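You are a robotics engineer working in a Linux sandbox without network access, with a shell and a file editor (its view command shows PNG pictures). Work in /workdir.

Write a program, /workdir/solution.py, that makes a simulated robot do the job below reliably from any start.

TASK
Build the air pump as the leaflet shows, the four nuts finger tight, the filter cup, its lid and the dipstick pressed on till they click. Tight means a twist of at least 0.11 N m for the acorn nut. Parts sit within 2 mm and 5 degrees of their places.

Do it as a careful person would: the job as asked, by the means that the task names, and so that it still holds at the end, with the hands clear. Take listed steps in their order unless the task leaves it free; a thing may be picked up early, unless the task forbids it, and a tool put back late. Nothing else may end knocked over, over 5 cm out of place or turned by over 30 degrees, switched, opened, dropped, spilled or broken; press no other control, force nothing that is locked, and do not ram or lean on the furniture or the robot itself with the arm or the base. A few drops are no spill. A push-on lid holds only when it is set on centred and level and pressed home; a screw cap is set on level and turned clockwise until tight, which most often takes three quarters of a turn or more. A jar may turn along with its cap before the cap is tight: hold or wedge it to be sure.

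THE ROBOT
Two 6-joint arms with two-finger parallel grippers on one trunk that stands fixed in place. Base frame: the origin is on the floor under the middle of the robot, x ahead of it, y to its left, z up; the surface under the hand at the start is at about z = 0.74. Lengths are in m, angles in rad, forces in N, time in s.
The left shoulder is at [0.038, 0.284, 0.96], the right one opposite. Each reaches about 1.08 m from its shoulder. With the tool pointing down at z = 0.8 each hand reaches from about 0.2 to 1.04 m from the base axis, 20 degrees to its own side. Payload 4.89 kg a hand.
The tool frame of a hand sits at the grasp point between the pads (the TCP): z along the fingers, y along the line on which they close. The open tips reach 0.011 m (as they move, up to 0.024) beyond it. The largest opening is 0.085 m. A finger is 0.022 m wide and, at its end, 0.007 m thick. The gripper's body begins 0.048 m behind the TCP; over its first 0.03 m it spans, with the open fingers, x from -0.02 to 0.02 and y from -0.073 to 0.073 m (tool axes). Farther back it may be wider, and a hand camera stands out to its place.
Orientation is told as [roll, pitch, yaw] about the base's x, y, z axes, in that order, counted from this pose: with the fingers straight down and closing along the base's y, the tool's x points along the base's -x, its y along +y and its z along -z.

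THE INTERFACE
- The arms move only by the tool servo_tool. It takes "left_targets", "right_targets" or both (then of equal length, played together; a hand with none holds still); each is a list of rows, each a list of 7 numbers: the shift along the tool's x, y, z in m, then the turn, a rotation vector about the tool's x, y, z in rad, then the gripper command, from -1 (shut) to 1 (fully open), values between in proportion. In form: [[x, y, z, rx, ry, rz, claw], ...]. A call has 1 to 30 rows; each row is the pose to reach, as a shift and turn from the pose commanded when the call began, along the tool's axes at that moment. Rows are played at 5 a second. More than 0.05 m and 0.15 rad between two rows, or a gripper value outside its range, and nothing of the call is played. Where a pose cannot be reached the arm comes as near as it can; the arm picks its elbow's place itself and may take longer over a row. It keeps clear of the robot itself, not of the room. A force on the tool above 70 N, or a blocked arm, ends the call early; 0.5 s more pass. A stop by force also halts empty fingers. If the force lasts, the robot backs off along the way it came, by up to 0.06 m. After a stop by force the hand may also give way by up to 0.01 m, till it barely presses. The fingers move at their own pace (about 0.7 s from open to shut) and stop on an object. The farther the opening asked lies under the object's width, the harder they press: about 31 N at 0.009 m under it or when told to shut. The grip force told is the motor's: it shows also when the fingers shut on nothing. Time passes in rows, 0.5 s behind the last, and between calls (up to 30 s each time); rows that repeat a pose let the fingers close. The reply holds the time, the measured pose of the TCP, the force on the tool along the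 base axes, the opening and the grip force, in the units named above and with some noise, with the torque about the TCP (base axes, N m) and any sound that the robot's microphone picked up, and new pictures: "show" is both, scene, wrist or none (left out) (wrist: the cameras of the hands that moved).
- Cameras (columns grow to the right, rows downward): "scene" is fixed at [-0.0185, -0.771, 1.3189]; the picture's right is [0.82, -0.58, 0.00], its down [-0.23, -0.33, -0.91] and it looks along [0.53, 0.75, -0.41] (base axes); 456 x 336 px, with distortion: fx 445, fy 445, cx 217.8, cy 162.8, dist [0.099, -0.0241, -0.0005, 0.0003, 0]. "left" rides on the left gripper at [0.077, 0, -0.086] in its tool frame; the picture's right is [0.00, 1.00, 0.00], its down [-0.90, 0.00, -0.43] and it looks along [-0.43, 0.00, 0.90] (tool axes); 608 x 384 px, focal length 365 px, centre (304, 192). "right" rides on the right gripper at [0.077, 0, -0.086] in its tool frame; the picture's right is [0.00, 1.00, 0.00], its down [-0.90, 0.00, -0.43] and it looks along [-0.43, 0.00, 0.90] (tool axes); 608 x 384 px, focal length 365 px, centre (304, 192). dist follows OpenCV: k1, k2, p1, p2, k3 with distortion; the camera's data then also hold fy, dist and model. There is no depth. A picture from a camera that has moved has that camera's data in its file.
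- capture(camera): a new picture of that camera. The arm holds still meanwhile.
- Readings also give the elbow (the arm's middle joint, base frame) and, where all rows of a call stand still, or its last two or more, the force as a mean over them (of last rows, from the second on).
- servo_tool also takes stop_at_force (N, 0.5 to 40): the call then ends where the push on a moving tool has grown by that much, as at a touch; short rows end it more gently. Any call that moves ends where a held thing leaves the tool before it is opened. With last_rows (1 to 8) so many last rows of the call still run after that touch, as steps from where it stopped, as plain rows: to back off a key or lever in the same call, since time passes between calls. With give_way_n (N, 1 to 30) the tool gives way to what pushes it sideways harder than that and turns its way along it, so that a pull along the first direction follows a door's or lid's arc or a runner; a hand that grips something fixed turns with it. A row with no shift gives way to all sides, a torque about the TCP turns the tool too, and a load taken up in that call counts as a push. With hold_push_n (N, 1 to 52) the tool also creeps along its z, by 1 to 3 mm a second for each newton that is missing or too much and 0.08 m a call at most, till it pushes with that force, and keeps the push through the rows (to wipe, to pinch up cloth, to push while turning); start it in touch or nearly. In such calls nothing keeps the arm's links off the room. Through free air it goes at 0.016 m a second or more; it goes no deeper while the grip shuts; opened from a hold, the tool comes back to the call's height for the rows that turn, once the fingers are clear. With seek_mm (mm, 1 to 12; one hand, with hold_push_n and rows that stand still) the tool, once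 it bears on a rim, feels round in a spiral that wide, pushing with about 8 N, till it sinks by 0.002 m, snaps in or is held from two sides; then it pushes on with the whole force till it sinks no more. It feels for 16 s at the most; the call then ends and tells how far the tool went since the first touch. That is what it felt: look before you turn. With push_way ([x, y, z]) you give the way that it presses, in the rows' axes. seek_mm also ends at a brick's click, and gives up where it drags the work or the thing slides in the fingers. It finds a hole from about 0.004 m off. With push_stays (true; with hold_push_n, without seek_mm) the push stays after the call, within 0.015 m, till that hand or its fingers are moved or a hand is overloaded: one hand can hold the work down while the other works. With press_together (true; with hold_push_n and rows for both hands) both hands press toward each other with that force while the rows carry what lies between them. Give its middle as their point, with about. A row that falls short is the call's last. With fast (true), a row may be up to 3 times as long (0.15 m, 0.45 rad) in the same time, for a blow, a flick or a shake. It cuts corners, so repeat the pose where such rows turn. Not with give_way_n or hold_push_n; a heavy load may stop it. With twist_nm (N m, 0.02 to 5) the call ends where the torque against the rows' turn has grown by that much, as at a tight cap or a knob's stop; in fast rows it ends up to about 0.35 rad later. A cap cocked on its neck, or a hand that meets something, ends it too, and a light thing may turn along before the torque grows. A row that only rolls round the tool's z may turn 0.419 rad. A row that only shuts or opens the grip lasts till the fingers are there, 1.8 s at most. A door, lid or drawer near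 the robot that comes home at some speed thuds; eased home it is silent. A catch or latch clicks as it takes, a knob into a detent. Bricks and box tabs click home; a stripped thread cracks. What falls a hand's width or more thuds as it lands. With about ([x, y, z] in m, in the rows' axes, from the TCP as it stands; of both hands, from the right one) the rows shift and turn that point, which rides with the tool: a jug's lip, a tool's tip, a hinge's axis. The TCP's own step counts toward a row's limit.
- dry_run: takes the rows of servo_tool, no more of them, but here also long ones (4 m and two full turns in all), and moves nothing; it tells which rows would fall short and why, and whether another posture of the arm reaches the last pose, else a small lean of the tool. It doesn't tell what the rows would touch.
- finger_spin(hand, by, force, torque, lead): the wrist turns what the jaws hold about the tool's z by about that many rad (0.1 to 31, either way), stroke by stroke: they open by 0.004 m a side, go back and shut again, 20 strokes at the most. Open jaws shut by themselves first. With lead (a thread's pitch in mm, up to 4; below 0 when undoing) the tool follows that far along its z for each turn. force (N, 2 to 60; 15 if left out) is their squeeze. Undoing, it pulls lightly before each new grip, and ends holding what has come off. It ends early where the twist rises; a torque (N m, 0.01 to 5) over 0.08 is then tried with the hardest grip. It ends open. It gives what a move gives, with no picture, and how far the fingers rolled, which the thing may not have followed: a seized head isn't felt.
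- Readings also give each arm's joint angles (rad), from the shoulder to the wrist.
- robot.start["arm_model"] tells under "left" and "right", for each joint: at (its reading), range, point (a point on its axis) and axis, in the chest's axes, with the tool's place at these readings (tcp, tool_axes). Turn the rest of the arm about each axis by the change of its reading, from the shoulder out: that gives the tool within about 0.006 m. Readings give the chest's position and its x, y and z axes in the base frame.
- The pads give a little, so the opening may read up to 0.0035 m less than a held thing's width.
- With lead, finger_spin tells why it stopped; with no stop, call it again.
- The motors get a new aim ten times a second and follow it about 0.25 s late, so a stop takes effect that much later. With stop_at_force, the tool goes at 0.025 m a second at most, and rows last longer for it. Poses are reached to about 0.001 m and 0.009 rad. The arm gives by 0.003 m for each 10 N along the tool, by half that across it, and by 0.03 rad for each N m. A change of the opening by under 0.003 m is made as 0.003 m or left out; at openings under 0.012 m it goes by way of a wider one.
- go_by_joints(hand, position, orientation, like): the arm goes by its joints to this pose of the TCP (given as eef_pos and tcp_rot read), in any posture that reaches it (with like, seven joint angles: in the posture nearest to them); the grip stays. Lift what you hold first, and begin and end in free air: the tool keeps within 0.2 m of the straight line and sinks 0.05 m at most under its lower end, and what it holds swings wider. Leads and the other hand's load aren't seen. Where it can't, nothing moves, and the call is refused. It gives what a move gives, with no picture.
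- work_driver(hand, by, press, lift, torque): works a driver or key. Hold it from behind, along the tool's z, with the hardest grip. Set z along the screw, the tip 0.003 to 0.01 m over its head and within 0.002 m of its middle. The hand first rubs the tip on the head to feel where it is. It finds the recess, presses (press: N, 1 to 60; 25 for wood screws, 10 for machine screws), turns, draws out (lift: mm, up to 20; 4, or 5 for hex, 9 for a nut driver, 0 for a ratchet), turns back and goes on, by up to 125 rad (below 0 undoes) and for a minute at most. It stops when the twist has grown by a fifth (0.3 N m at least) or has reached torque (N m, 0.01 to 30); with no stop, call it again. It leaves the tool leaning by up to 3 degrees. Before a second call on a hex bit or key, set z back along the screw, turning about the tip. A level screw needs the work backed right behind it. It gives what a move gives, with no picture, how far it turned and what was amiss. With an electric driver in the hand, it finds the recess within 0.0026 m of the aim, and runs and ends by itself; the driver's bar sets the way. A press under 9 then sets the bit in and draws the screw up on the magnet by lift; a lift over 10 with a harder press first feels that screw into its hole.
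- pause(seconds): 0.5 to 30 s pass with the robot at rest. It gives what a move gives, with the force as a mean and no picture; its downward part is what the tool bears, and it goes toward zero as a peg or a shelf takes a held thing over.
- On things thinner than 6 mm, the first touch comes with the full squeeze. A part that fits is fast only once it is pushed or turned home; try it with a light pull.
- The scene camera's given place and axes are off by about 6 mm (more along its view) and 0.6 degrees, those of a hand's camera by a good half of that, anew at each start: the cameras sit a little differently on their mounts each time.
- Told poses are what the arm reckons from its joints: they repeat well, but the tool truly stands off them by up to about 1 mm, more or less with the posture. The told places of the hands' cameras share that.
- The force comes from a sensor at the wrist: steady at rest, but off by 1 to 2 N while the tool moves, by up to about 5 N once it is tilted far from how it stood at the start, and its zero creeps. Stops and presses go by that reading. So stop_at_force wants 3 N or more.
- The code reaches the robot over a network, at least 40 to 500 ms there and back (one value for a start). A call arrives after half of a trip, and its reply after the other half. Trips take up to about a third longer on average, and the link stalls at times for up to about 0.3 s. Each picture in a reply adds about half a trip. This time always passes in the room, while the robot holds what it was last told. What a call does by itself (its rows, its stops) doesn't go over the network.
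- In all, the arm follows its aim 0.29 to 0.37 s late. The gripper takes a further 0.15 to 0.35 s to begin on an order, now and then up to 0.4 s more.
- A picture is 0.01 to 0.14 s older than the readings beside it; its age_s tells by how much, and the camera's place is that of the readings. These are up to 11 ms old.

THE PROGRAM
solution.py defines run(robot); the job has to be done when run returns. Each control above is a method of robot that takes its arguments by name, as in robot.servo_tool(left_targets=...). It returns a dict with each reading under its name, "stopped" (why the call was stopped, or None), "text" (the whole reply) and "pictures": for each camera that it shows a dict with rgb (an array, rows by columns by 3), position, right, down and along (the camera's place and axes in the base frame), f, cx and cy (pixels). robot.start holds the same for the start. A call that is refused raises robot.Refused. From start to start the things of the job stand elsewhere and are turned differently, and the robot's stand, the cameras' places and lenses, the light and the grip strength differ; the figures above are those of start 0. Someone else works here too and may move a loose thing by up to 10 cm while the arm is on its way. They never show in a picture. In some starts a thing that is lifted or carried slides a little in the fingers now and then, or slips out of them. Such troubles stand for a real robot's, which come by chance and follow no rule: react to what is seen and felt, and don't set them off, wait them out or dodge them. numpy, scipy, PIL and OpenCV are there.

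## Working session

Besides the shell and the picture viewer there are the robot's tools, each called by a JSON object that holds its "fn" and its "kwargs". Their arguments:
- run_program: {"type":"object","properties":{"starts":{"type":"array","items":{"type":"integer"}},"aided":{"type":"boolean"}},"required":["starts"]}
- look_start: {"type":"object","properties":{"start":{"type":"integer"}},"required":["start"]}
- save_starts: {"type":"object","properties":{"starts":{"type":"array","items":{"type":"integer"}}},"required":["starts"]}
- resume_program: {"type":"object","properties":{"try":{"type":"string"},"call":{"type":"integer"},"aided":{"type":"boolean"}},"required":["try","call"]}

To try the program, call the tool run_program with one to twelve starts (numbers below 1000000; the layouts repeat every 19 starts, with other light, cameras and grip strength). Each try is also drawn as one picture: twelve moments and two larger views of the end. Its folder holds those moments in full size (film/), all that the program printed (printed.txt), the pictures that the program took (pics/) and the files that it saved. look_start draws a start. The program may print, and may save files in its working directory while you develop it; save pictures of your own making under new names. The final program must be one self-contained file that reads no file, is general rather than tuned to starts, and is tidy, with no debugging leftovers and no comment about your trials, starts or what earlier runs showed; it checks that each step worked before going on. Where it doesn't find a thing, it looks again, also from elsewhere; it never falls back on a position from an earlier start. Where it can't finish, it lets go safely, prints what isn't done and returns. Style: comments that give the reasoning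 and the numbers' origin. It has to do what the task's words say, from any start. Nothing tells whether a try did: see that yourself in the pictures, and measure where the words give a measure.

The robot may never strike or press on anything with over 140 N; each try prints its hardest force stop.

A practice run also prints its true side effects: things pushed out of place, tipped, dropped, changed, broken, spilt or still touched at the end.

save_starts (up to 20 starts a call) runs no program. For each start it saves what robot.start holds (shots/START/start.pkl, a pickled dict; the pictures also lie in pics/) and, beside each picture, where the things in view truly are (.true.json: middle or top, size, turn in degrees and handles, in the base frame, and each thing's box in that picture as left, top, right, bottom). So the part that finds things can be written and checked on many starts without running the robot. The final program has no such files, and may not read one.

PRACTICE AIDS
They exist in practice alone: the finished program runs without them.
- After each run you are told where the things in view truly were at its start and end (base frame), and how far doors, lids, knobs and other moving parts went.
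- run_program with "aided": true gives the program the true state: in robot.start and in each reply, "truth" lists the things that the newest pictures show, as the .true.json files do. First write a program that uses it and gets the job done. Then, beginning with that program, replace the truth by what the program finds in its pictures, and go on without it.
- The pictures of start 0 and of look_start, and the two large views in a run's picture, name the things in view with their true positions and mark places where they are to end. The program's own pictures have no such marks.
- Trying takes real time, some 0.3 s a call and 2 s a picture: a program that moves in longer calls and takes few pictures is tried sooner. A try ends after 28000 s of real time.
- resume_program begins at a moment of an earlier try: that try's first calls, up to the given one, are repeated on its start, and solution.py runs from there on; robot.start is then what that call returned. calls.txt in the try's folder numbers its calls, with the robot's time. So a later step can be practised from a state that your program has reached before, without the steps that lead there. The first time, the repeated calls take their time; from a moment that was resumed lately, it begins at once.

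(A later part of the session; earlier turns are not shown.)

```bash
cd /workdir; cat src/d_parts.py src/e_bench.py | head -c 29000
```

```text
# ---------------------------------------------------------------------------------------------
# The kit. A part's frame is at the middle of its underside, turned as it sits on the pump. The
# pump's frame is on the bench under the piston, with x toward the flywheel.
# ---------------------------------------------------------------------------------------------
STUDS = [(19.5, 31), (-19.5, -31), (19.5, -31), (-19.5, 31)]        # crosswise, as nuts are tightened
DECK, STUD_TOP, TUBE, TUBE_TOP, POCKET, SPIGOT = 84.5, 195.4, -52.3, 61.2, 11.6, 4.0
PUMP = Shape(
    [prism(slab(114, 140.2, 1, 0, x=-11.1), 6.3), lathe((109.4, 50.6), (109.4, 65.9))[:, ::-1] + (0, 0, 58.1)]
    + [lathe((7.7, DECK), (7.7, STUD_TOP - 1.3), (5.2, STUD_TOP), x=x, y=y) for x, y in STUDS],
    rims=[slab(58.1, 82.3, 7.8, DECK), ring(32, 134.8), ring(11.9, TUBE_TOP, TUBE), ring(21.8, TUBE_TOP, TUBE)]
    + [ring(5.2, STUD_TOP, x, y) for x, y in STUDS]
    + [ring(6.5, 8.6, x, y) for x in (-56.2, 34.1) for y in (60.4, -60.4)],
    screens=[np.vstack([slab(76, 100, 14, 6), slab(76, 100, 14, 76), slab(64, 88, 10, DECK - 0.5)]),
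             lathe((36, 100), (36, 134.5)), lathe((21.8, 0), (21.8, TUBE_TOP), x=TUBE)])


@dataclasses.dataclass(eq=False)
class Kind:
    name: str
    shape: Shape
    paint: str
    turns: int                  # in how many turns about its axis it is the same; 0 for a round one
    width: float                # mm between the pads, which close along its x
    waist: float                # mm: the height at which the pads take it
    depths: tuple               # mm by which the finger tips may reach past the waist, the best first
    rests: tuple = (UPRIGHT,)   # the ways it is laid out, or stood
    tumbles: tuple = ()         # further ways in which it may lie after a fall
    count: int = 1
    levels: tuple = (0, 9)      # mm over the bench at which it may rest, the likeliest first
    crosswise: float = None     # mm between pads that close along its y, where that is another grip
    face: Shape = None          # the flat outline by which it is sought, if not by its colour

    @property
    def height(self):
        return self.shape.corners[:, 2].max()

    @property
    def thin(self):
        return self.height < 3 * MM

    def same_turns(self):
        """The turns about its axis that leave it as it is."""
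        count = self.turns or 24
        return np.array([pose(axes=turn(z=2 * np.pi * step / count)) for step in range(count)])

    def balls(self):
        return np.vstack([box_balls(x, y, z, 9, 1) for x, y, z, _ in self.boxes()])

    def turned(self, frame, rotation):
        """A pose turned about the part's waist."""
        waist = frame[:3, 2] * self.waist * MM
        return pose(frame[:3, 3] + waist - rotation @ waist, rotation @ frame[:3, :3])

    def levelled(self, frame):
        """The nearest pose in which it can rest on a level top."""
        # Seen from the part, a round one may have any side up.
        spins = self.same_turns[:, :3, :3] if self.turns else [turn(z=bearing(frame[2, :3]) + side) for side in (-np.pi / 2, np.pi / 2)]
        ups = np.array([frame[:3, :3] @ spin @ rest[2] for rest in self.rests + self.tumbles for spin in spins])
        up = ups[ups[:, 2].argmax()]
        return self.turned(frame, turn(*unit(np.cross(up, UP)) * angle_between(up, UP)))

    def resting(self, rest, spot, yaw):
        """Its pose when it rests with its waist over a spot of a level surface."""
        axes = turn(z=yaw) @ rest
        waist = axes[:, 2] * self.waist * MM * (1, 1, 0)
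        return pose(spot - waist - (self.shape.corners @ axes[2]).min() * UP, axes)

    def boxes(self):
        """Its bodies as ranges in mm with a rounding."""
        for body in self.shape.bodies:
            low, high = body.min(0) / MM, body.max(0) / MM
            radius = np.linalg.norm(body[:, :2] / MM - (low + high)[:2] / 2, axis=1).max()
            yield *zip(low, high), (high - low)[:2].min() / 2 if radius < 0.51 * (high - low)[:2].max() else 0


def flat(*loops):
    return Shape([], loops)


PLATE_FACE = flat(slab(58, 82, 8, 0), *(ring(9.2, 0, x, y) for x, y in STUDS))


def plate(name, paint, thickness, pockets, depths, bores=None, waist=None, extras=(), **more):
    """A part with the stack's outline and the four holes for the studs.

    `pockets` are the further holes in its top, as diameter and place; `bores` those in its
    underside, where that looks different.
    """
    def holes(others, z):
        return [ring(9.2, z, x, y) for x, y in STUDS] + [ring(size, z, 0, y) for size, y in others]

    shape = Shape([prism(slab(58, 82, 8, 0), thickness), *extras], [slab(58, 82, 8, thickness)] if thickness > 5 else [],
                  holes(pockets, thickness) + (holes(bores, 0) if bores else []))
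    return Kind(name, shape, paint, 1 if extras else 2, 58, thickness / 2 if waist is None else waist, depths,
                crosswise=None if extras else 82, face=PLATE_FACE, **more)


def pair(diameter):
    return [(diameter, POCKET), (diameter, -POCKET)]


def valve(name, paint):
    return Kind(name, Shape([lathe((16.7, 0), (16.7, 13.5)), lathe((5, 13.5), (5, 15.7))], [ring(16.7, 13.5)]),
                paint, 0, 16.7, 9.5, (5.5, 3.5, 2), tumbles=(ON_SIDE, turn(x=-155 * DEG)))      # the last on its nub


def nut_shape():
    foot, shoulder = ring(16.2, 0, corners=6), ring(16.2, 12.5, corners=6)
    dome = lathe((13, 12.5), *[(13 * np.cos(angle), 13.5 + 6.5 * np.sin(angle)) for angle in np.linspace(0, 1.4, 5)])
    flats = [[foot[side - 1], foot[side], shoulder[side], shoulder[side - 1]] for side in (0, 2, 4)]
    return Shape([np.vstack([foot, shoulder]), dome], flats)


NIPPLE = [lathe(*steps)[:, [0, 2, 1]] * (1, -1, 1) + (0, 0, 11.5)
          for steps in ([(14, 41), (14, 46)], [(7.5, 46), (7.5, 57.6)])]
RACKED = (21, 9, 0)         # on the board's rails, on the board, on the bench
OVERTURNED = (ON_SIDE, UPSIDE_DOWN)
BASE_GASKET = plate("base gasket", "green", 1.5, [(40.2, 0)], (8.5, 5.5, 3), levels=RACKED)
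CYLINDER = plate("finned cylinder", "red", 60, [(44.6, 0)], (12, 4), waist=50, tumbles=(ON_SIDE, turn(y=np.pi / 2)))
COPPER_GASKET = plate("copper gasket", "copper", 2, [(41.2, 0)], (8.5, 5.5, 3), levels=RACKED)
VALVE_PLATE = plate("valve plate", "metal", 8, pair(18.2), (10, 6, 3), pair(12), tumbles=OVERTURNED, levels=RACKED)
INTAKE_VALVE, OUTLET_VALVE = valve("intake valve", "blue"), valve("outlet valve", "brass")
HEAD_GASKET = plate("head gasket", "dark grey", 1.5, pair(19.5), (8.5, 5.5, 3), levels=RACKED)
HEAD = plate("cylinder head", "metal", 26, [], (12, 9, 5, 2), pair(19.5), waist=18, tumbles=OVERTURNED,
             extras=[lathe((12.2, 26), (12.2, 33.2), y=SPIGOT), *NIPPLE])
WASHER = Kind("washer", Shape([lathe((16.6, 0), (16.6, 1.6))], holes=[ring(9, 1.6)]), "steel", 0, 16.8, 0.8,
              (7.2, 4), count=4, levels=(19, 9, 0), face=flat(ring(16.6, 0), ring(9, 0)))
NUT = Kind("acorn nut", nut_shape(), "brass", 6, 16.2, 9.5, (6.5, 4, 2.5, 1.5), (ON_SIDE, UPRIGHT), count=4, crosswise=14)
CUP = Kind("filter cup", Shape([lathe((43, 0), (43, 10)), lathe((38.6, 10), (38.6, 18.5))], [ring(32.5, 18.5), ring(12, 0)]),
           "black", 0, 43, 6, (5, 3, 1.5), tumbles=OVERTURNED)
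ELEMENT = Kind("filter element", Shape([lathe((30, 0), (30, 23))], [ring(30, 23)], [ring(13.5, 23)]),
               "brass", 0, 30, 17, (6, 4, 2), tumbles=(ON_SIDE,))
LID = Kind("filter lid", Shape([lathe((44.8, 0), (44.8, 27.5), (42, 29))], [ring(42, 29), ring(39, 0)]),
           "orange", 0, 44.8, 18, (7, 3), tumbles=OVERTURNED)
DIPSTICK = Kind("dipstick", Shape([lathe((3.8, 0), (3.8, 38.5)), lathe((11.5, 38.5), (11.5, 46)),
                                   lathe((20, 46), (20, 63))]), "brass", 0, 20, 55, (9, 6, 3), (ON_SIDE,))
KINDS = [BASE_GASKET, CYLINDER, COPPER_GASKET, VALVE_PLATE, INTAKE_VALVE, OUTLET_VALVE, HEAD_GASKET, HEAD,
         WASHER, NUT, CUP, ELEMENT, LID, DIPSTICK]


@dataclasses.dataclass(eq=False)
class Part:
    kind: Kind
    frame: np.ndarray
    score: float = 0.0

    @property
    def waist(self):
        return apply(self.frame, (0, 0, self.kind.waist * MM))

    @property
    def lying(self):
        return self.frame[2, 2] < 0.5

    @property
    def upturned(self):
        return self.frame[2, 2] < -0.5

    def solids(self):
        return [block(self.frame, *box) for box in self.kind.boxes()]
# ---------------------------------------------------------------------------------------------
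# The bench: what stands on it, and how it is found in pictures
# ---------------------------------------------------------------------------------------------
PEGS = (100, 50, 0, -50)                                    # mm along the strip
RACKS = list(itertools.product((47.5, -47.5), (57.5, -57.5)))     # mm on the board
RAILS = [(x, y + side) for x, y in RACKS for side in (27, -27)]
SURE = 0.45         # true parts score 0.6 to 0.95, the best false matches about 0.3


class Agreement:
    """How well a flat outline agrees with an overhead view at each spot, turned its best way."""

    def __init__(self, mosaic, face, yaws):
        self.mosaic = mosaic
        maps = np.array([mosaic.scan(face, pose(mosaic.eye - FAR * UP, turn(z=yaw))) for yaw in yaws])
        self.scores, self.yaws = maps.max(0), np.array(yaws)[maps.argmax(0)]

    def best(self, most, weight):
        return [pose(self.mosaic.on_level((column, row), self.mosaic.eye[2] - FAR), turn(z=self.yaws[row, column]))
                for column, row in peaks(self.scores * weight, 0.12, 9, most)]


class Bench:
    def __init__(self, pump):
        self.pump = pump
        self.height = pump[2, 3]
        self.loose, self.built = [], []
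        self.fallen = set()         # the kinds of which a part may have tumbled
        self.board = self.strip = None
        self.fixed = [block(pump, (-600, 900), (-1500, 1500), (-50, 0)),           # the bench top
                      block(pump, (-68, 46), (-70, 70), (0, 6.5)),                 # base plate
                      block(pump, (-37, 37), (-50, 50), (0, DECK), 12),            # crankcase
                      block(pump, (-12, 12), (-56, 56), (25, 60)),                 # its plugs
                      block(pump, (30, 52), (-12, 12), (46, 70)),                  # hub
                      block(pump @ pose((0, 0, 58.1 * MM), turn(y=np.pi / 2)), (-55, 55), (-55, 55), (50, 66), 55),
                      post(pump, TUBE, 0, 11, (0, TUBE_TOP)), post(pump, 0, 0, 18, (DECK, 135)),
                      *(post(pump, x, y, 4, (DECK, STUD_TOP)) for x, y in STUDS)]
        # Until they are measured, all that may stand beside and behind the pump is kept clear of.
        self.fittings = [block(pump, (-260, 90), (-700, 520), (0, 70)), block(pump, (90, 500), (-1200, 520), (0, 280))]

    def solids(self, without=(), loose=True, slack=0.0):
        parts = self.built + (self.loose if loose else [])
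        return Solids(self.fixed + self.fittings + solids_of(part for part in parts if part not in without), slack)

    def lacking(self, kind):
        """How many parts of a kind are not accounted for."""
        return kind.count - sum(part.kind is kind for part in self.loose + self.built)

    def racks(self, kind):
        """The poses in which a thin part lies raised: a plate on two rails, a washer on one or on a peg."""
        places = [(self.board, x, y, 21) for x, y in (RAILS if kind is WASHER else RACKS)]
        places += [(self.strip, 0, y, 19) for y in PEGS if kind is WASHER]
        return [frame @ pose(np.array(place) * MM) for frame, *place in places]

    def spot(self, x, y, z=0.0):
        return apply(self.pump, np.array([x, y, z]) * MM)

    def local(self, point):
        return apply(inverse(self.pump), point) / MM

    def overhead(self, views, level, pitch):
        """A view from above of all that the arms can reach of the bench, true for a level in mm."""
        return overhead(views, self.spot(-260, -580), self.spot(260, 560), self.height + level * MM, pitch * MM)

    def measure_fittings(self, views):
        """Finds the plates' board, the washers' strip and the feet of the two leaflet stands."""
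        mosaic = self.overhead(views, 9, 2)
        yaws = bearing(self.pump[:, 0]) + np.arange(-12, 13, 2) * DEG
        fittings, frames = [], []
        for width, length in ((170, 220), (48, 250)):
            wood = cv2.blur(mosaic.paint("wood"), (width // 2, length // 2))
            face = flat(slab(width, length, 1, 0))
            for board in frames:        # it would hold the strip's outline too
                wood[mosaic.outline(Shape([prism(slab(190, 240, 1, 0), 1)]), board) > 0] = 0
            found = Agreement(mosaic, face, yaws).best(1, (wood / max(wood.max(), 0.3)) ** 6)
            if not found:
                return False
            frame = shifted(fit(face, found[0], [mosaic], (0.005, 0.005, 0, 0, 0, 0.02)), -9 * MM * UP)
            fittings.append(block(frame, (-width / 2, width / 2), (-length / 2, length / 2), (0, 9)))
            frames.append(frame)
        # The board carries two rails for each plate, the strip four pegs for the washers and a tube.
        self.board, self.strip = frames
        fittings += [block(self.board, (x - 15, x + 15), (y - 3.5, y + 3.5), (0, 21)) for x, y in RAILS]
        fittings += [post(self.strip, 0, y, 6, (0, 19)) for y in PEGS] + [post(self.strip, 0, -100, 10.5, (0, 66))]
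        mosaic = self.overhead(views, 0, 2)
        # The pump's leaflet leans back by 28 degrees.
        foot = self.stand_foot(mosaic, 235)
        fittings.append(block(foot @ pose(axes=turn(y=28 * DEG)), (-2, 200), (-220, 220), (-30, 305)))
        # The one beside it shows its back: a thin foot, two ribs, and the sheet leaning over them.
        foot = self.stand_foot(mosaic, -220)
        fittings += [block(foot, (-2, 200), (-215, 215), (0, 4)),
                     block(foot @ pose((0.038, 0, 0.27), turn(y=-30 * DEG)), (-8, 12), (-220, 220), (-320, 6))]
        fittings += [block(foot @ pose(axes=turn(y=15 * DEG)), (7, 100), (y - 8, y + 8), (0, 230)) for y in (125, -125)]
        # Farther to the right stands another kit.
        self.fittings = fittings + [block(self.pump, (-230, 500), (-1200, -600), (0, 120)),
                                    block(self.pump, (90, 500), (-1200, -560), (0, 280))]
        return True

    def stand_foot(self, mosaic, y):
        """The clearest straight edge, 420 mm long, behind the row of fittings; as a pose at its middle."""
        along = np.arange(-245, 246, 5)[:, None] * MM
        yaws = bearing(self.pump[:, 0]) + np.arange(-14, 14.1, 0.4)[:, None] * DEG
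        lines = np.array([along * heading(yaw + np.pi / 2) for yaw in yaws[:, 0]])
        feet = []
        for x in range(84, 230):
            points = self.spot(x, y) + lines
            cosine, sine = (sample(field, mosaic.pixels(points)) for field in mosaic.grain)
            scores = cv2.blur(cosine * np.cos(2 * yaws) - sine * np.sin(2 * yaws), (85, 1))[:, 42:-42]
            line_number, middle = np.unravel_index(scores.argmax(), scores.shape)
            feet.append((scores.max(), pose(points[line_number, 42 + middle], turn(z=yaws[line_number, 0]))))
        # A printed frame runs just behind the edge, so the nearest of the clear lines counts. If
        # there is none, the stand is taken to be as near as it could stand.
        clear = 0.9 * max(0.55, *(score for score, _ in feet))
        return next((foot for score, foot in feet if score > clear), pose(self.spot(84, y), self.pump[:3, :3]))

    def good_views(self, kind, frame, views, solids):
        """The three nearest views that show most of a part."""
        low, high = kind.shape.corners.min(0), kind.shape.corners.max(0)
        probes = apply(frame, (low + high) / 2 + 0.35 * (high - low) * [(0, 0, 1), (1, 1, 1), (1, -1, 1), (-1, 1, 1), (-1, -1, 1)])
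        chosen = []
        for view in sorted(views, key=lambda view: np.linalg.norm(view.eye - probes[0])):
            shown = sample(view.free, view.pixels(probes)) > 0.5
            if shown.sum() >= 4 and (shown & ~solids.hide(view.eye, probes)).sum() >= 4 and len(chosen) < 3:
                chosen.append(view)
        return chosen

    def recognise(self, views, kinds, known=(), levels=None):
        """The parts of these kinds that the views show, apart from the known ones."""
        solids, maps = self.solids(loose=False), {}
        found = list(known)
        for attempt in range(3):
            wanted = [kind for kind in kinds if attempt < len(levels or kind.levels)
                      and sum(part.kind is kind for part in found + self.built) < kind.count]
            guesses, supports = [], Solids(self.fixed + self.fittings + solids_of(found + self.built))
            for kind in wanted:
                level = (levels or kind.levels)[attempt]
                starts = list(self.by_face(kind, views, level, maps)) if kind.face else []
                if not kind.face or kind is CYLINDER and kind in self.fallen:
                    starts += self.by_colour(kind, views, level, solids)
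                for frames in starts:
                    x, y, _ = self.local(frames[0][:3, 3])
                    if not (-260 < x < 230 and abs(y) < 580) or any(clash(Part(kind, frames[0]), part) for part in found):
                        continue
                    seen = self.good_views(kind, frames[0], views, solids)
                    if seen:
                        first = max((fitted(kind, frame, seen[:1], 0.1 * (frame is not frames[0] and kind.face is not None))
                                     for frame in frames), key=score_of)
                        if first.score > 0.3:
                            guesses.append(self.measure(kind, first.frame, seen, supports))
            # Washers come last, as the bright ring in the filter cup looks just like one.
            for part in sorted(guesses, key=lambda part: (part.kind is WASHER) - part.score):
                if (part.score > SURE and not any(clash(part, other) for other in found + self.built)
                        and sum(other.kind is part.kind for other in found + self.built) < part.kind.count):
                    found.append(part)
        return found[len(known):]

    def measure(self, kind, frame, views, supports):
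        """A loose part from a pose near the true one, which may have it the wrong way round."""
        def evidence(part):
            # Both ways have much the same outline, so what counts is how much more they explain.
            matches = [view.match(kind.shape, part.frame, 1.0)[2:] for view in views]
            return sum((distinct * np.exp(-0.5 * off ** 2) - 0.35).sum() for off, distinct in matches)

        fallen = kind in self.fallen
        part = locate(kind, frame, views, supports, fallen)
        flips = [pose(axes=turn(z=np.pi))] if kind.turns == 1 else []
        if fallen and any(rest[2, 2] < -0.5 for rest in kind.tumbles):
            flips.append(pose(kind.shape.bodies[0][:, 2].max() * UP, turn(y=np.pi)))
        for flip in flips:
            part = max(part, locate(kind, part.frame @ flip, views, supports, fallen), key=evidence)
        return part

    def by_face(self, kind, views, level, maps):
        """Lists of likely poses, one for each spot where the kind's flat outline seems to be."""
        pitch = 2 if kind.width > 30 else 1
        top = 6 * round((level + kind.shape.bodies[0][:, 2].max() / MM) / 6)
        if (kind.face, top) not in maps:
            yaws = np.arange(0, np.pi, 6 * DEG) if kind.turns else [0.0]
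            maps[kind.face, top] = Agreement(self.overhead(views, top, pitch), kind.face, yaws)
        agreement = maps[kind.face, top]
        coloured = cv2.blur(agreement.mosaic.paint(kind.paint), (int(kind.width / pitch),) * 2)
        for frame in agreement.best(3 + kind.count, np.minimum(1, 2.5 * coloured)):
            frame[2, 3] = self.height + level * MM
            frames, tilts = [frame], [heading(side) for side in np.arange(4) * np.pi / 2]
            if kind.levels is RACKED or kind.turns and kind in self.fallen:     # as one that slid off its rails
                frames += [frame @ pose(axes=turn(*0.33 * tilt)) for tilt in tilts]
            if kind is HEAD and kind in self.fallen:        # upside down, it rocks on its spigot
                frames += [kind.resting(turn(*0.25 * tilt) @ UPSIDE_DOWN, frame[:3, 3], bearing(frame[:, 0])) for tilt in tilts]
            yield frames

    def by_colour(self, kind, views, level, solids):
        """Lists of likely poses, one for each patch of the kind's colour that is thick enough."""
        patches, level = [], self.height + level * MM
        for view in sorted(views, key=lambda view: view.eye[2]):
            size = kind.width * MM * view.focal / (view.eye[2] - level)
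            for pixel in peaks(cv2.GaussianBlur(view.paint(kind.paint), (0, 0), size / 3), 0.4, int(size), 12):
                spot = view.on_level(pixel, level + 10 * MM)
                patches.append((np.linalg.norm(spot - view.eye), spot - 10 * MM * UP, view))
        taken = []
        for _, spot, view in sorted(patches, key=lambda patch: patch[0]):
            if any(np.linalg.norm(spot - other) < 8 * MM for other in taken):
                continue
            taken.append(spot)
            if solids.distances(spot[None] + 12 * MM * UP).min() < 0 or solids.hide(view.eye, spot + 12 * MM * UP)[0]:
                continue
            frames = [kind.resting(rest, spot, yaw * DEG) for rest in kind.rests + kind.tumbles * (kind in self.fallen)
                      for yaw in (range(0, 360, 20) if abs(rest[2, 2]) < 0.99 else (0, 30) if kind.turns else (0,))]
            frames = [view.centred(kind.shape, frame, kind.paint) for frame in frames]
            colourings = [view.colouring(kind.shape, frame, kind.paint) for frame in frames]
            merits = np.array([inside - around for inside, around in colourings])
            best = [frames[index] for index in np.argsort(-merits)[:5] if merits[index] > max(0.3, merits.max() - 0.15)]
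            if best:
                yield best


def judge(kind, frame, views):
    """From 0 to 1: how well the views bear out a part's edges and colour."""
    scores = []
    for view in views:
        inside, around = view.colouring(kind.shape, frame, kind.paint)
        # A small part would also fit inside a larger one of its colour, but not with a clear margin.
        scores.append(view.support(kind.shape, frame) * min(1, inside / 0.75) * (1 if kind.face else 1 - around))
    return float(np.mean(scores))


def fitted(kind, frame, views, slant=0.0, rising=True):
    """A part fitted to the views from a pose near the true one; its tilt may be off by `slant`."""
    rise = rising * (0.004 if kind.face or len(views) > 1 else 0.0005)
    spin = 0.3 if kind.turns or abs(frame[2, 2]) < 0.999 or slant else 0
    frame = fit(kind.shape, frame, views, (0.01, 0.01, rise, slant, slant, spin), (4, 3, 2, 1, 1))
    return Part(kind, frame, judge(kind, frame, views))


def locate(kind, frame, views, supports, fallen):
    """A loose part as it rests: level if that fits, else aslant, as on the edge of something."""
    def grounded(part, slant):
        """The part slid along the line of sight, where it is least sure, to the nearest top that can bear it."""
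        corners = apply(part.frame, kind.shape.corners)
        lowest, sight = corners[corners[:, 2].argmin()], part.waist - views[-1].eye
        # Aslant it stands on its lowest corner; level it needs a top under its middle, or a plate two rails.
        foot, reach = (lowest, 4 * MM) if slant else (part.waist, (26 if kind.width > 50 else 3) * MM)
        for rise in sorted(set(supports.tops(foot, 0.05) - lowest[2]), key=abs):
            shift = rise * sight / sight[2]
            under, near = (supports.tops(foot + shift, within) - lowest[2] - rise for within in (0, reach))
            if abs(rise) < 0.025 and (np.abs(near) < 0.1 * MM).any() and not ((under > MM) & (under < 0.013)).any():
                found = fitted(kind, shifted(part.frame, shift), views, slant, False)
                return found if abs(rise) < 4 * MM or found.score > part.score - 0.15 else part
        return part

    level = grounded(fitted(kind, kind.levelled(frame), views), 0)
    wary = fallen and kind.width > 25       # large parts seldom land level, and their tilt shows well
    if level.score > (0.9 if wary else 0.75):
        return level
    starts = [frame] + [kind.turned(level.frame, turn(*0.3 * heading(side))) for side in np.arange(4) * np.pi / 2]
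    aslant = grounded(max((fitted(kind, start, views, 0.2) for start in starts), key=score_of), 0.02)
    # With its tilt free, an outline always fits a little better.
    return aslant if aslant.score > level.score + (0.03 if wary else 0.1) else level


def in_fingers(kind, frame, view):
    """A held part's pose, from a guess. Between the pads it can only shift and turn in their plane."""
    axes = view.tool[:3, :3]
    firm = fit(kind.shape, frame, [view], (0.0005, 0.0002, 0.0002, 0.003, 0.02, 0.003), (3, 2, 1.5, 1, 1), axes)
    # One view hardly tells a shift across the fingers from one along them. What slides is drawn
    # down by its weight, so that is tried, and believed only if it fits clearly better.
    slid = [fit(kind.shape, shifted(frame, -drop * UP), [view], (0.0003, 0.0002, 0.003, 0.003, 0.2, 0.003),
                (5, 3, 2, 1.5, 1, 1), axes) for drop in np.arange(0, 10, 2) * MM]
    return max([firm, *slid], key=lambda found: view.support(kind.shape, found) + 0.06 * (found is firm))


def solids_of(parts):
    return [solid for part in parts for solid in part.solids()]


def score_of(part):
    return part.score


def clash(part, other):
    """Whether two findings are of one thing, as they lie in each other."""
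    margin = (4 if part.kind is other.kind else 0.3) * MM       # a thin part may lie on one of another kind
    return any(Solids(a.solids()).distances(b.waist[None]).min() < margin for a, b in ((part, other), (other, part)))
```

```bash
cd /workdir; cat src/f_grasps.py
```

```text
# ---------------------------------------------------------------------------------------------
# Choosing how to take a part and how to set it down
# ---------------------------------------------------------------------------------------------
FROM_ABOVE = np.array([[0, 1, 0], [1, 0, 0], [0, 0, -1.0]])     # the tool in a part's frame, closing along its x
STEEPEST = 64 * DEG     # a hand that leans more has its wrist on the bench


@dataclasses.dataclass
class Hold:
    """A way to hold a part: the tool's pose in the part's frame, and the opening on it."""
    tool: np.ndarray
    width: float
    cost: float
    rough: bool = False     # the part will turn in the closing fingers, so its pose there is not known
    pinch: bool = False     # the finger tips are pressed on the top that the part lies on


@dataclasses.dataclass
class Transfer:
    arm: Arm
    hold: Hold
    opening: float          # before the grip
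    goal: np.ndarray        # the part's pose when it is let go
    cost: float


@dataclasses.dataclass
class Seat:
    """Where a part is to end. It meets what guides it `entry` mm above that."""
    kind: Kind
    frame: np.ndarray
    entry: float
    span: float                              # mm between finger tips that press on its top
    clicks: bool = False
    leans: tuple = (0, 9, -9, 18, -18)       # degrees between the hand and the part's axis

    def raised(self, height):
        return shifted(self.frame, height * MM * UP)


def hold_at(waist, axes, width, across, depth, cost, **how):
    """The hold that has the waist `depth` mm from the finger tips and `across` mm off the pads' middle."""
    place = waist - axes @ (across * MM, 0, tip_reach(width * MM) - depth * MM)
    return Hold(pose(place, axes), width * MM, cost, **how)


def holds_of(kind, leans):
    """The holds of a kind with the hand at these angles (degrees) to its axis, the surest first."""
    grips = [(0, kind.width)] + ([(90, kind.crosswise)] if kind.crosswise else [])
    if kind.turns == 1:
        grips.append((180, kind.width))
    offsets = (0, 12, -12, 24, -24) if kind.width > 50 else (0, 2.5, -2.5, 5, -5)
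    holds = [hold_at(kind.waist * MM * UP, turn(z=spin * DEG) @ turn(x=lean * DEG) @ FROM_ABOVE, width, across, depth,
                     0.5 * rank + 1.5 * abs(across) / max(offsets) + 3 * (width > 80))
             for spin, width in grips for lean in leans for across in offsets for rank, depth in enumerate(kind.depths)]
    return sorted(holds, key=lambda hold: hold.cost)


def pinches_of(kind):
    """Holds for a thin part that lies flat on a top, good for a short way only.

    Level finger tips ride up over so low an edge. With the hand leaning a little, one corner of
    each pad gets right down to the top, and the part is taken just inside these corners.
    """
    offsets = (0, 12, -12) if kind.width > 50 else (0,)
    return [hold_at(np.array([0, offset, 0.4 + 1.5 * abs(np.sin(lean * DEG))]) * MM, turn(x=lean * DEG) @ FROM_ABOVE,
                    kind.width, -9.5 * np.sign(lean), 0, 3 + abs(offset) / 8 + abs(lean) / 8, pinch=True)
            for lean in (8, -8, 18, -18) for offset in offsets]


def rough_holds(part):
    """Holds that are not square to a part, for one that lies too close to something for a true hold."""
    corners = part.kind.shape.corners @ part.frame[:3, :3].T
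    middle = (part.kind.height / 2 if part.kind.height < 0.03 else part.kind.waist * MM) * UP
    holds = []
    for side, lean, cant, depth in itertools.product(np.arange(0, 360, 15) * DEG, np.arange(-45, 46, 15) * DEG,
                                                     (0, 12, -12), (4, 2)):
        axes = tool_axes(side, lean) @ turn(x=cant * DEG)
        width = np.ptp(corners @ axes[:, 1]) / MM
        if width < min(80, 1.6 * part.kind.width):
            # A leaning hand takes the part with the lower half of its pads, to keep their corners off the bench.
            holds.append(hold_at(middle, part.frame[:3, :3].T @ axes, width, -7 * axes[2, 0], depth,
                                 4 + width / 20 + abs(lean) + abs(cant) / 8 - depth / 8, rough=True))
    return sorted(holds, key=lambda hold: hold.cost)


def depth_of(kind, hold):
    """How far the tool has to draw back till its finger tips are clear of the part."""
    return tip_reach(hold.width) - apply(inverse(hold.tool), kind.shape.corners)[:, 2].min()


def cheapest(arm, tools, openings, solids, bound=np.inf, origin=None):
    """The cost and number of the tool pose with least against it.

    That is an awkward arm, a long turn from the `origin`, a leaning hand and little room. The cost
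    is inf if no pose can be had at all the openings for less than `bound`.
    """
    start = None if origin is None else arm.joints(origin)
    tools = np.array(tools)
    leans = np.arccos(np.minimum(1, -tools[:, 2, 2].clip(-1)))
    # The two fingers have to reach down about equally far.
    costs = np.array([2 * lean ** 2 + 0.6 * arm.strain(tool, start) if lean < STEEPEST and abs(tool[2, 1]) < 0.25 else np.inf
                      for tool, lean in zip(tools, leans)])
    hands = [gripper_balls(round(opening, 4)) for opening in openings]
    groups = ([(fingers, 3 * MM, 0.25) for fingers, _, _ in hands] + [(links, 12 * MM, 0.5) for _, links, _ in hands]
              + [(hands[0][2], 12 * MM, 1.0)])
    for balls, ample, weight in groups:
        alive = np.flatnonzero(costs < bound)
        if len(alive):
            room = solids.clearance(moved_balls(tools[alive], balls))
            costs[alive] += np.where(room < 0, np.inf, weight * np.maximum(0, 1 - room / ample))
    for number in np.argsort(costs):
        # The arm also has to be able to come and go.
        tool = tools[number]
        if costs[number] < bound and all(
                arm.clearance(near, [], solids) > 0.005 and solids.clearance(moved_balls(near, hands[0][2])) > 0
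                for near in (tool, backed(tool, 0.02), backed(tool, 0.04), shifted(tool, 0.025 * UP))):
            if arm.escape(backed(tool, 0.04), tool[2, 3] + 0.24, hands[0][2:], solids):
                return costs[number], number
    return np.inf, None


def best_pick(arm, part, hold, solids, bound):
    """The cheapest of a hold's equal turns on a part as it lies: the cost, the turned hold, the opening."""
    best = np.inf, hold, OPEN
    turned = hold.tool[None] if hold.rough else part.kind.same_turns @ hold.tool
    for margin, extra in ((6 * MM, 0), (3 * MM, 0.8))[hold.pinch:]:     # between each pad and the part, before they close
        opening = min(OPEN, hold.width + 2 * margin)
        cost, number = cheapest(arm, part.frame @ turned, (opening, hold.width), solids, min(bound, best[0]) - extra)
        if number is not None:
            best = cost + extra, dataclasses.replace(hold, tool=turned[number]), opening
    return best


def best_place(arm, hold, goals, solids, bound=np.inf, origin=None):
    """The cheapest of some poses to let a held part go at, and its cost."""
    cost, number = cheapest(arm, goals @ hold.tool, (min(OPEN, hold.width + 7 * MM), hold.width), solids, bound, origin)
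    return cost, None if number is None else goals[number]


def release_pose(arm, hold, seat, solids, origin=None):
    """The cost of bringing a part to its seat with a hold, and the lowest pose down to which the hand can go along."""
    for height in (*range(8), *range(8, 80, 4)):
        if height < max(seat.entry - 4.5, seat.entry / 2):      # far enough down its guides to drop straight
            cost, goal = best_place(arm, hold, seat.raised(height) @ seat.kind.same_turns, solids, origin=origin)
            if goal is not None:
                return cost + min(1.0, height / 8), goal
    return np.inf, None


class Planner:
    """The ways to bring one part nearer to its seat. Each gives a Transfer, or None if it cannot be done."""

    def __init__(self, bench, arms, part, seat):
        self.bench, self.arms, self.seat, self.kind = bench, arms, seat, part.kind
        self.origin, self.solids = part.waist, bench.solids([part])

    def transfer(self, part, holds, place):
        """A cheap way to take the part with one of the holds; `place` gives the cost and pose of letting it go.

        The first arm is preferred. The surest holds come first, so the search ends after a few finds.
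        """
        best, finds = Transfer(None, None, OPEN, None, np.inf), 0
        for hold, (rank, arm) in itertools.product(holds, enumerate(self.arms)):
            if hold.cost >= best.cost - 0.3 or finds == 12:
                break
            cost = hold.cost + 0.6 * rank
            pick_cost, turned, opening = best_pick(arm, part, hold, self.solids, best.cost - cost)
            if pick_cost < np.inf:
                place_cost, goal = place(arm, turned, part.frame @ turned.tool)
                finds += goal is not None
                if cost + pick_cost + place_cost < best.cost:
                    best = Transfer(arm, turned, opening, goal, cost + pick_cost + place_cost)
        return best if finds else None

    def spots(self):
        """Roomy spots on the bench, from which an arm can take the part on to its seat; the nearest first."""
        def reaches(arm, point):
            return any(arm.joints(pose(point + 0.03 * UP, tool_axes(side))) is not None for side in (0, np.pi))

        seat = self.seat.frame[:3, 3]
        arms = [arm for arm in self.arms if reaches(arm, seat)]
        spots = np.array([self.bench.spot(x, y) for x in range(-170, 101, 15) for y in range(-540, 451, 15)])
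        room = self.solids.distances(spots + 5 * MM * UP)[1:].min(0) - self.kind.width * MM / 2
        costs = (np.linalg.norm(spots - self.origin, axis=1) + np.linalg.norm(spots - seat, axis=1)
                 + 12 * np.maximum(0, 0.06 - room))
        chosen = []
        for index in np.argsort(costs):
            spot = spots[index]
            if (room[index] > 0.025 and len(chosen) < 12 and all(math.dist(spot, other) > 0.05 for other in chosen)
                    and any(reaches(arm, spot * 1.03) for arm in arms)):
                chosen.append(spot)
        return chosen

    def set_down(self, choices, arm, hold, origin):
        """The cost and pose of the best place on the bench; `choices` are stacks of poses, the likeliest first."""
        # A finger's corner may reach the bench first; the part then drops these last millimetres.
        hand = moved_balls(min(choices[0] @ hold.tool, key=lambda tool: tool[2, 2]), np.vstack(gripper_balls(hold.width)))
        drop = max(0.6 * MM, self.bench.height + 0.2 * MM - (hand[:, 2] - hand[:, 3]).min())
        best = np.inf, None
        for number, goals in enumerate(choices if drop < 3.5 * MM else ()):
            extra = 0.1 * number + drop / (3 * MM)
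            cost, goal = best_place(arm, hold, pose(drop * UP) @ goals, self.solids, best[0] - extra, origin)
            if goal is not None:
                best = cost + extra, shifted(goal, -drop * UP)
        return best

    def to_seat(self, part):
        holds = holds_of(self.kind, self.seat.leans)
        if self.kind is NUT:        # to be turned, it is held by two flats on the tool's axis
            holds = [hold for hold in holds if hold.width < 15 * MM and np.hypot(*hold.tool[:2, 3]) < 0.1 * MM]
        return self.transfer(part, holds, lambda arm, hold, origin: release_pose(arm, hold, self.seat, self.solids, origin))

    def leads_on(self, goal):
        """Whether a part that is put down at this pose can be taken on from there."""
        part = Part(self.kind, goal)
        return self.kind is not self.seat.kind or self.to_seat(part) or part.lying and self.to_stand(part)

    def to_stand(self, part):
        """Puts a part where it is easily taken again: upright, on a rack if it is thin, on its side if it is upside down."""
        def distance(goals):
            return math.dist(Part(kind, goals[0]).waist[:2], self.origin[:2])

        kind = self.kind
        if kind.thin:
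            holds = sorted(pinches_of(kind) + holds_of(kind, range(-63, 64, 9)), key=lambda hold: hold.cost)
            choices = sorted((rack @ kind.same_turns for rack in self.bench.racks(kind)
                              if self.solids.clearance(moved_balls(shifted(rack, 2 * MM * UP), kind.balls)) > 0), key=distance)
        else:
            # To turn a part, the hand takes it leaning one way and lets it go leaning the other way.
            leans = (135, 126, 144, 117, 108) if part.upturned else (54, 45, 36) if part.lying else (0, 9, 18, 27, 36)
            holds = holds_of(kind, sorted({*leans, *np.negative(leans)}, key=lambda lean: leans.index(abs(lean))))
            rest, turns = (ON_SIDE, kind.same_turns) if part.upturned else (UPRIGHT, [np.eye(4)])
            choices = [np.array([kind.resting(rest, spot, yaw) @ same for yaw in np.arange(0, 360, 20) * DEG for same in turns])
                       for spot in self.spots]
        choices = [goals for goals in choices if kind is not DIPSTICK and (distance(goals) > 0.01 or part.frame[2, 2] < 0.99)]
        for _ in range(6):
            transfer = choices and self.transfer(part, holds, functools.partial(self.set_down, choices))
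            if not transfer:
                break
            if self.leads_on(transfer.goal):
                return transfer
            choices = [goals for goals in choices if math.dist(goals[0][:2, 3], transfer.goal[:2, 3]) > 0.04]
        return None

    def to_open_spot(self, part):
        """Moves a part, as it rests, to where the hand has room to take it on, or just out of another one's way."""
        holds = holds_of(self.kind, range(-126, 127, 9)) + rough_holds(part)
        holds = list(itertools.islice((hold for hold in holds if any(
            best_pick(arm, part, hold, self.solids, np.inf)[0] < np.inf for arm in self.arms)), 60))
        # To take a lying part on, the hand leans toward its top; the easiest such postures are tried first.
        options = [(min(arm.strain(pose(spot, tool_axes(way + side * np.pi, (0.5 - side) * 80 * DEG)))
                        for arm in self.arms for side in (0, 1)) + 0.15 * number, way, spot)
                   for number, spot in enumerate(self.spots if holds else ()) for way in np.arange(0, 360, 45) * DEG]
        for _, way, spot in sorted(options, key=lambda option: option[0])[:40]:
            goal = self.kind.resting(part.frame[:3, :3], spot, way - bearing(part.frame[:3, 2]))
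            transfer = self.transfer(part, holds, functools.partial(self.set_down, [goal[None]]))
            if transfer and (self.leads_on(goal) or self.to_stand(Part(self.kind, goal))):
                return transfer
        return None
```

```bash
cd /workdir; sed -n 1,280p src/g_job.py
```

```text
# ---------------------------------------------------------------------------------------------
# The job
# ---------------------------------------------------------------------------------------------
BENCH_HEIGHT = 0.74     # as the task tells it; the pump's fit corrects it
PITCH = 1.25            # mm: the studs are M8
PUSHES = (14, 23, 34)   # push fits take 6 to 30 N, and the sensor may be off by a few


class Job:
    def __init__(self, robot):
        self.robot = robot
        self.arms = [Arm(robot, "left"), Arm(robot, "right")]
        self.bench = None
        self.busy = None            # the arm that is over the bench
        self.held = None            # the part in its fingers
        self.hold = None
        self.last_seen = None       # where to look first for the part that is wanted
        self.astray = None          # the kind of a part that was taken up and is not accounted for

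    # ----- moving and looking -----------------------------------------------------------------
    def solids(self, without=()):
        if self.bench is None:      # nothing on the bench is as high as the hands are at the start
            return Solids([block(pose(), (150, 2000), (-2000, 2000), (0, 1045))])
        return self.bench.solids(without)

    def use(self, arm):
        """Parks the other arm beside the bench, so that the two never meet."""
        for other in self.arms:
            if other is not arm and self.busy in (other, None):
                other.travel(pose((0.35, 0.7 * other.side, 1.12), tool_axes(np.pi)), self.solids())
        self.busy = arm

    def look(self, arm, target, distance, tilt=15, earlier=(), without=()):
        """A view of a point, from about `tilt` degrees off the vertical and from another side than the earlier ones."""
        self.use(arm)
        solids, hand = self.solids(), arm.hand
        screens = self.solids(without)
        options, now = [], arm.joints(arm.aim)
        for side, slant, farther in itertools.product(np.arange(0, 360, 30) * DEG, (0, 15, 30, 45), (0, 0.05, 0.11)):
            axes = tool_axes(side, (slant - 25.45) * DEG)
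            camera = pose(axes=axes) @ arm.mount
            # The point is put a little above the picture's middle, clear of the fingers.
            sight = camera[:3, :3] @ unit(np.array([0, -0.1, 1]))
            tool = pose(target - (distance + farther) * sight - camera[:3, 3], axes)
            if arm.joints(tool) is not None:
                alike = sum(max(0, 1 - angle_between(sight, target - view.eye) / (35 * DEG)) for view in earlier)
                options.append((abs(slant - tilt) / 30 + 12 * farther + arm.strain(tool, now) + 4 * alike, tool))
        options.sort(key=lambda option: option[0])
        probes = target + 0.008 * np.array([(0, 0, 0), (1, 0, 0), (-1, 0, 0), (0, 1, 0), (0, -1, 0)])
        for hidden_allowed in (0, 2, 5):
            for _, tool in options:
                hidden = screens.hide((tool @ arm.mount)[:3, 3], probes).sum() if hidden_allowed < 5 else 0
                if hidden <= hidden_allowed and arm.clearance(tool, hand, solids) > 0.008 and arm.path(arm.aim, tool, solids):
                    arm.travel(tool, solids)
                    return arm.picture()
        return None

    def nearest_arms(self, point):
        return sorted(self.arms, key=lambda arm: np.linalg.norm(apply(arm.mirror, arm.shoulder) - point)
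                      - 0.15 * (arm is self.busy))

    def glance(self, target, distance, **how):
        """A list with the view of the first arm that can take it."""
        for arm in self.nearest_arms(target):
            view = self.look(arm, target, distance, **how)
            if view:
                return [view.mask_fingers()]
        return []

    # ----- getting to know the bench ----------------------------------------------------------
    def find_pump(self):
        """The pump's pose to a few mm, from high above."""
        body = Shape([prism(slab(114, 140, 1, 0, x=-11), 6.3), prism(slab(74, 100, 12, 6), 80)])
        for x, y in ((0.55, 0.1), (0.8, 0.15), (0.55, -0.3), (0.55, 0.45), (0.35, 0), (0.8, -0.3)):
            for view in self.glance(np.array([x, y, BENCH_HEIGHT]), 0.52, tilt=0):
                tries = []
                for pixel in peaks(cv2.blur(view.paint("pump blue"), (91, 91)), 0.15, 61, 3):
                    spot = view.on_level(pixel, BENCH_HEIGHT + 0.02) - 0.02 * UP
                    for yaw in np.arange(-30, 31, 6) * DEG:
                        frame = view.centred(body, pose(spot, turn(z=yaw)), "pump blue")
                        for _ in range(2):
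                            frame[:3, 3] = view.on_level(view.pixels(view.slide(PUMP, frame, 30)[:3, 3]), BENCH_HEIGHT)
                        frame = fit(PUMP, frame, [view], (0.01, 0.01, 0.005, 0, 0, 0.1))
                        tries.append((view.support(PUMP, frame), frame))
                score, frame = max(tries, key=lambda scored: scored[0], default=(0, None))
                if score > 0.55:
                    return frame
        raise Failed("the pump is nowhere to be seen")

    def survey(self):
        """Measures the pump, both cameras' mounts, the fittings and the loose parts."""
        self.bench = Bench(self.find_pump())
        views = []
        for arm in self.nearest_arms(self.bench.spot(0, 0)):
            own, agreement = [], 0
            for tilt in (15, 30, 30, 30, 45, 45):
                own += filter(None, [self.look(arm, self.bench.spot(0, 0, 142), 0.25, tilt, own)])
                if len(own) >= 4:
                    pump, mount = calibrate(PUMP, self.bench.pump, own)
                    agreement = np.median([min(view.support(PUMP, pump), view.support(finger_shape(view.gap), view.tool))
                                           for view in own])
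                    if agreement > 0.7:     # a true fit has about 0.8 of its edges borne out
                        break
            if agreement < 0.5:
                raise Failed(f"the {arm.name} camera does not show the pump as it should be")
            arm.mount = mount
            if views:
                shift = self.bench.pump[:3, 3] - pump[:3, 3]
                arm.rebase(shift)
                for view in own:
                    view.tool, view.camera = shifted(view.tool, shift), shifted(view.camera, shift)
            else:
                self.bench = Bench(pump)
            for x, y in ((-130, 130), (60, 130), (60, 380), (-130, 380)):
                own += filter(None, [self.look(arm, self.bench.spot(x, y * arm.side), 0.36, 0)])
            views += [view.mask_fingers() for view in own]
        if not self.bench.measure_fittings(views):
            raise Failed("the board with the plates or the strip with the washers is not to be seen")
        self.bench.loose = self.bench.recognise(views, KINDS)
        # What is still missing may be hidden, and would be in the way there.
        self.search(lambda: not any(map(self.bench.lacking, KINDS)), 6)

    def search(self, done, most=None):
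        """Looks round where a part was last and then all over the bench, till `done` says so."""
        bench = self.bench
        near = bench.spot(0, 0) if self.last_seen is None else np.array([*self.last_seen[:2], bench.height])
        spots = [bench.spot(x, y) for x, y in itertools.product((-120, 95), (0, -150, 150, -310, 310, -470, 450))]
        spots.sort(key=lambda spot: math.dist(spot, near))
        looks = [(near, 0.26, 0), (near, 0.22, 30)] if math.dist(near, bench.spot(0, 0)) > 0.06 else []
        looks += [(spot, 0.28, 0) for spot in spots] + [(spot, 0.22, 30) for spot in spots]
        views = []
        for target, distance, tilt in looks[:most]:
            if done():
                break
            views += self.glance(target, distance, tilt=tilt, earlier=views[-1:] if tilt else ())
            bench.loose += bench.recognise(views[-2:], KINDS, bench.loose)

    def find(self, kind):
        """The loose parts of a kind. If the first search shows none, it may have been knocked over."""
        def parts():
            return [part for part in self.bench.loose if part.kind is kind]

        self.search(parts, 6)
        if not parts():
            self.bench.fallen.add(kind)
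            self.search(parts)
        if not parts():
            raise Failed(f"no {kind.name} is to be seen")
        return parts()

    def trace(self, seat):
        """Looks for a part that has left the fingers; tells whether it has dropped onto its seat."""
        bench, kind = self.bench, self.astray
        lacking = bench.lacking(kind)
        bench.fallen.add(kind)
        if kind is seat.kind and math.dist(self.last_seen[:2], seat.frame[:2, 3]) < 0.05:
            if self.seen_on(Part(kind, seat.frame), seat):
                return True
            # It may lie on what is built so far, or across the studs.
            top = max([DECK] + [bench.local(apply(part.frame, part.kind.shape.bodies[0]))[:, 2].max()
                                for part in bench.built if part.kind.width > 50])
            bench.loose += bench.recognise(self.glance(bench.spot(0, 0, top + 10), 0.2, tilt=0), [kind], bench.loose,
                                           (top, STUD_TOP, (top + STUD_TOP) / 2))
        self.search(lambda: bench.lacking(kind) < lacking)
        self.astray = None
        return False

    def update(self, part, views):
        """Measures a loose part anew; one that the last view does not show is struck from the list."""
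        others = [other for other in self.bench.loose if other is not part]
        found = self.bench.measure(part.kind, part.frame, views, self.solids([part]))
        if len(views) == 1:
            # At first sight from near by, other ways of lying are weighed too.
            rivals = self.bench.recognise(views, [part.kind], others)
            found = max([found] + [rival for rival in rivals if clash(rival, part)], key=score_of)
        if judge(part.kind, found.frame, views[-1:]) < 0.8 * SURE or any(clash(found, other) for other in others):
            self.bench.loose = others + self.bench.recognise(views[-1:], [part.kind], others)
            raise Mishap(f"the {part.kind.name} is not where it was")
        part.frame, part.score = found.frame, found.score

    # ----- taking and putting down ------------------------------------------------------------
    def choose(self, parts, seat):
        """Which of these parts to take, how, and whether straight to the seat."""
        arms = sorted(self.arms, key=lambda arm: arm is not self.busy)
        for way in (Planner.to_seat, Planner.to_stand, Planner.to_open_spot):
            for part in sorted(parts, key=lambda part: part.lying):
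                if part.kind is seat.kind or way is Planner.to_open_spot:
                    transfer = way(Planner(self.bench, arms, part, seat), part)
                    if transfer:
                        return transfer, part, way is Planner.to_seat
        return None, parts[0], False

    def fetch(self, seat):
        """Takes a part for a seat; gives the pose to put it down at if it cannot go straight there."""
        transfer, part, _ = self.choose(self.find(seat.kind), seat)
        self.last_seen = part.waist
        arms = [transfer.arm] if transfer else self.nearest_arms(part.waist)
        view = next(filter(None, (self.look(arm, part.waist, 0.16 + part.kind.width * MM / 2, without=[part])
                                  for arm in arms)), None)
        if view is None:
            raise Mishap(f"no camera can be brought to the {part.kind.name}")
        self.update(part, [view.mask_fingers()])
        transfer, part, straight = self.choose([part], seat)
        if transfer is None:        # what lies closest to it has to go first
            near = sorted((other for other in self.bench.loose if 0 < math.dist(other.waist, part.waist) < 0.08),
                          key=lambda other: math.dist(other.waist, part.waist))
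            transfer, part, straight = self.choose(near or [part], seat)
        if transfer is None:
            raise Failed(f"there is no way to grip the {seat.kind.name} where it lies")
        self.use(transfer.arm)
        self.take(part, transfer, view)
        return None if straight else transfer.goal

    def take(self, part, transfer, first_view):
        """Looks at a part once more from just above, grips it and lifts it."""
        arm, hold, kind = transfer.arm, transfer.hold, part.kind
        arm.opening = transfer.opening
        depth = depth_of(kind, hold)
        arm.travel(backed(part.frame @ hold.tool, max(0.04, depth + 0.02)), self.solids())
        self.update(part, [first_view, arm.picture().mask_fingers()])
        tool = part.frame @ hold.tool
        arm.settle(backed(tool, depth + 3 * MM))
        # The finger tips reach farther as they close.
        growth = tip_reach(hold.width) - tip_reach(transfer.opening)
        if hold.pinch:
            arm.feel((depth + growth + 6 * MM) * tool[:3, 2], 3, step=MM)
            touched = True
        else:
            touched = arm.feel((depth + 3 * MM) * tool[:3, 2], 5)
        if touched and (tool[:3, 3] - arm.measured[:3, 3]) @ tool[:3, 2] > 2 * MM:
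            raise Mishap(f"a finger met something over the {kind.name}")
        if hold.pinch:
            arm.press(4)        # keeps the tips down; a harder push flicks the part away
        elif touched and growth > 1.2 * MM:
            arm.play([backed(arm.aim, growth - 0.7 * MM)])
        arm.grip(hold.width - 10 * MM)
        # The pads give by up to 3.5 mm, and a part may turn in them to its narrowest.
        widths = [hold.width, *([kind.width * MM] if hold.rough else []), *([kind.crosswise * MM] if kind is NUT else [])]
        if not min(widths) - 4 * MM < arm.gap < max(widths) + 2 * MM:
            raise Mishap(f"the fingers did not close on the {kind.name}")
        # The pads have drawn the part to their middle.
        gripped = inverse(arm.measured) @ part.frame
        gripped[1, 3] -= apply(gripped, kind.waist * MM * UP)[1]
        self.bench.loose.remove(part)
        self.held, self.hold = part, dataclasses.replace(hold, tool=inverse(gripped), width=arm.gap)
        self.astray, arm.load = kind, moved_balls(gripped, kind.balls)
        if hold.pinch:
            arm.move(shifted(arm.aim, 6 * MM * UP), step=0.6 * MM)
        arm.move(shifted(arm.aim, 0.025 * UP))

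    def still_held(self):
        """Empty fingers close on to the opening asked, 10 mm under the part's width."""
        return self.held is not None and self.busy.gap > self.hold.width - 3.5 * MM

    def look_in_hand(self):
        """Measures how the part sits in the fingers, since it may have slid on the way."""
        arm, kind = self.busy, self.held.kind
        view = arm.picture().mask_fingers()
        arm.unloaded = np.array(arm.reading("mean force"))
        if not self.still_held():
            raise Mishap(f"the {kind.name} has slipped out of the fingers")
        if not self.hold.rough:
            frame = in_fingers(kind, view.tool @ inverse(self.hold.tool), view)
            self.hold = dataclasses.replace(self.hold, tool=inverse(frame) @ view.tool)

    def let_go(self):
        """Opens just enough and rises clear of the part."""
        arm, rise = self.busy, depth_of(self.held.kind, self.hold) + 8 * MM
        arm.grip(self.hold.width + 7 * MM)
        self.held, arm.load = None, None
        arm.move(shifted(arm.aim, rise * UP))

    def put_down(self, goal):
        """Sets the held part down by feel, where it is to rest at this pose."""
        arm, part = self.busy, self.held
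        above = shifted(goal, 0.014 * UP)
        arm.travel(above @ self.hold.tool, self.solids())
        self.look_in_hand()
        arm.settle(above @ self.hold.tool)
        arm.feel(-0.02 * UP, 4)
```

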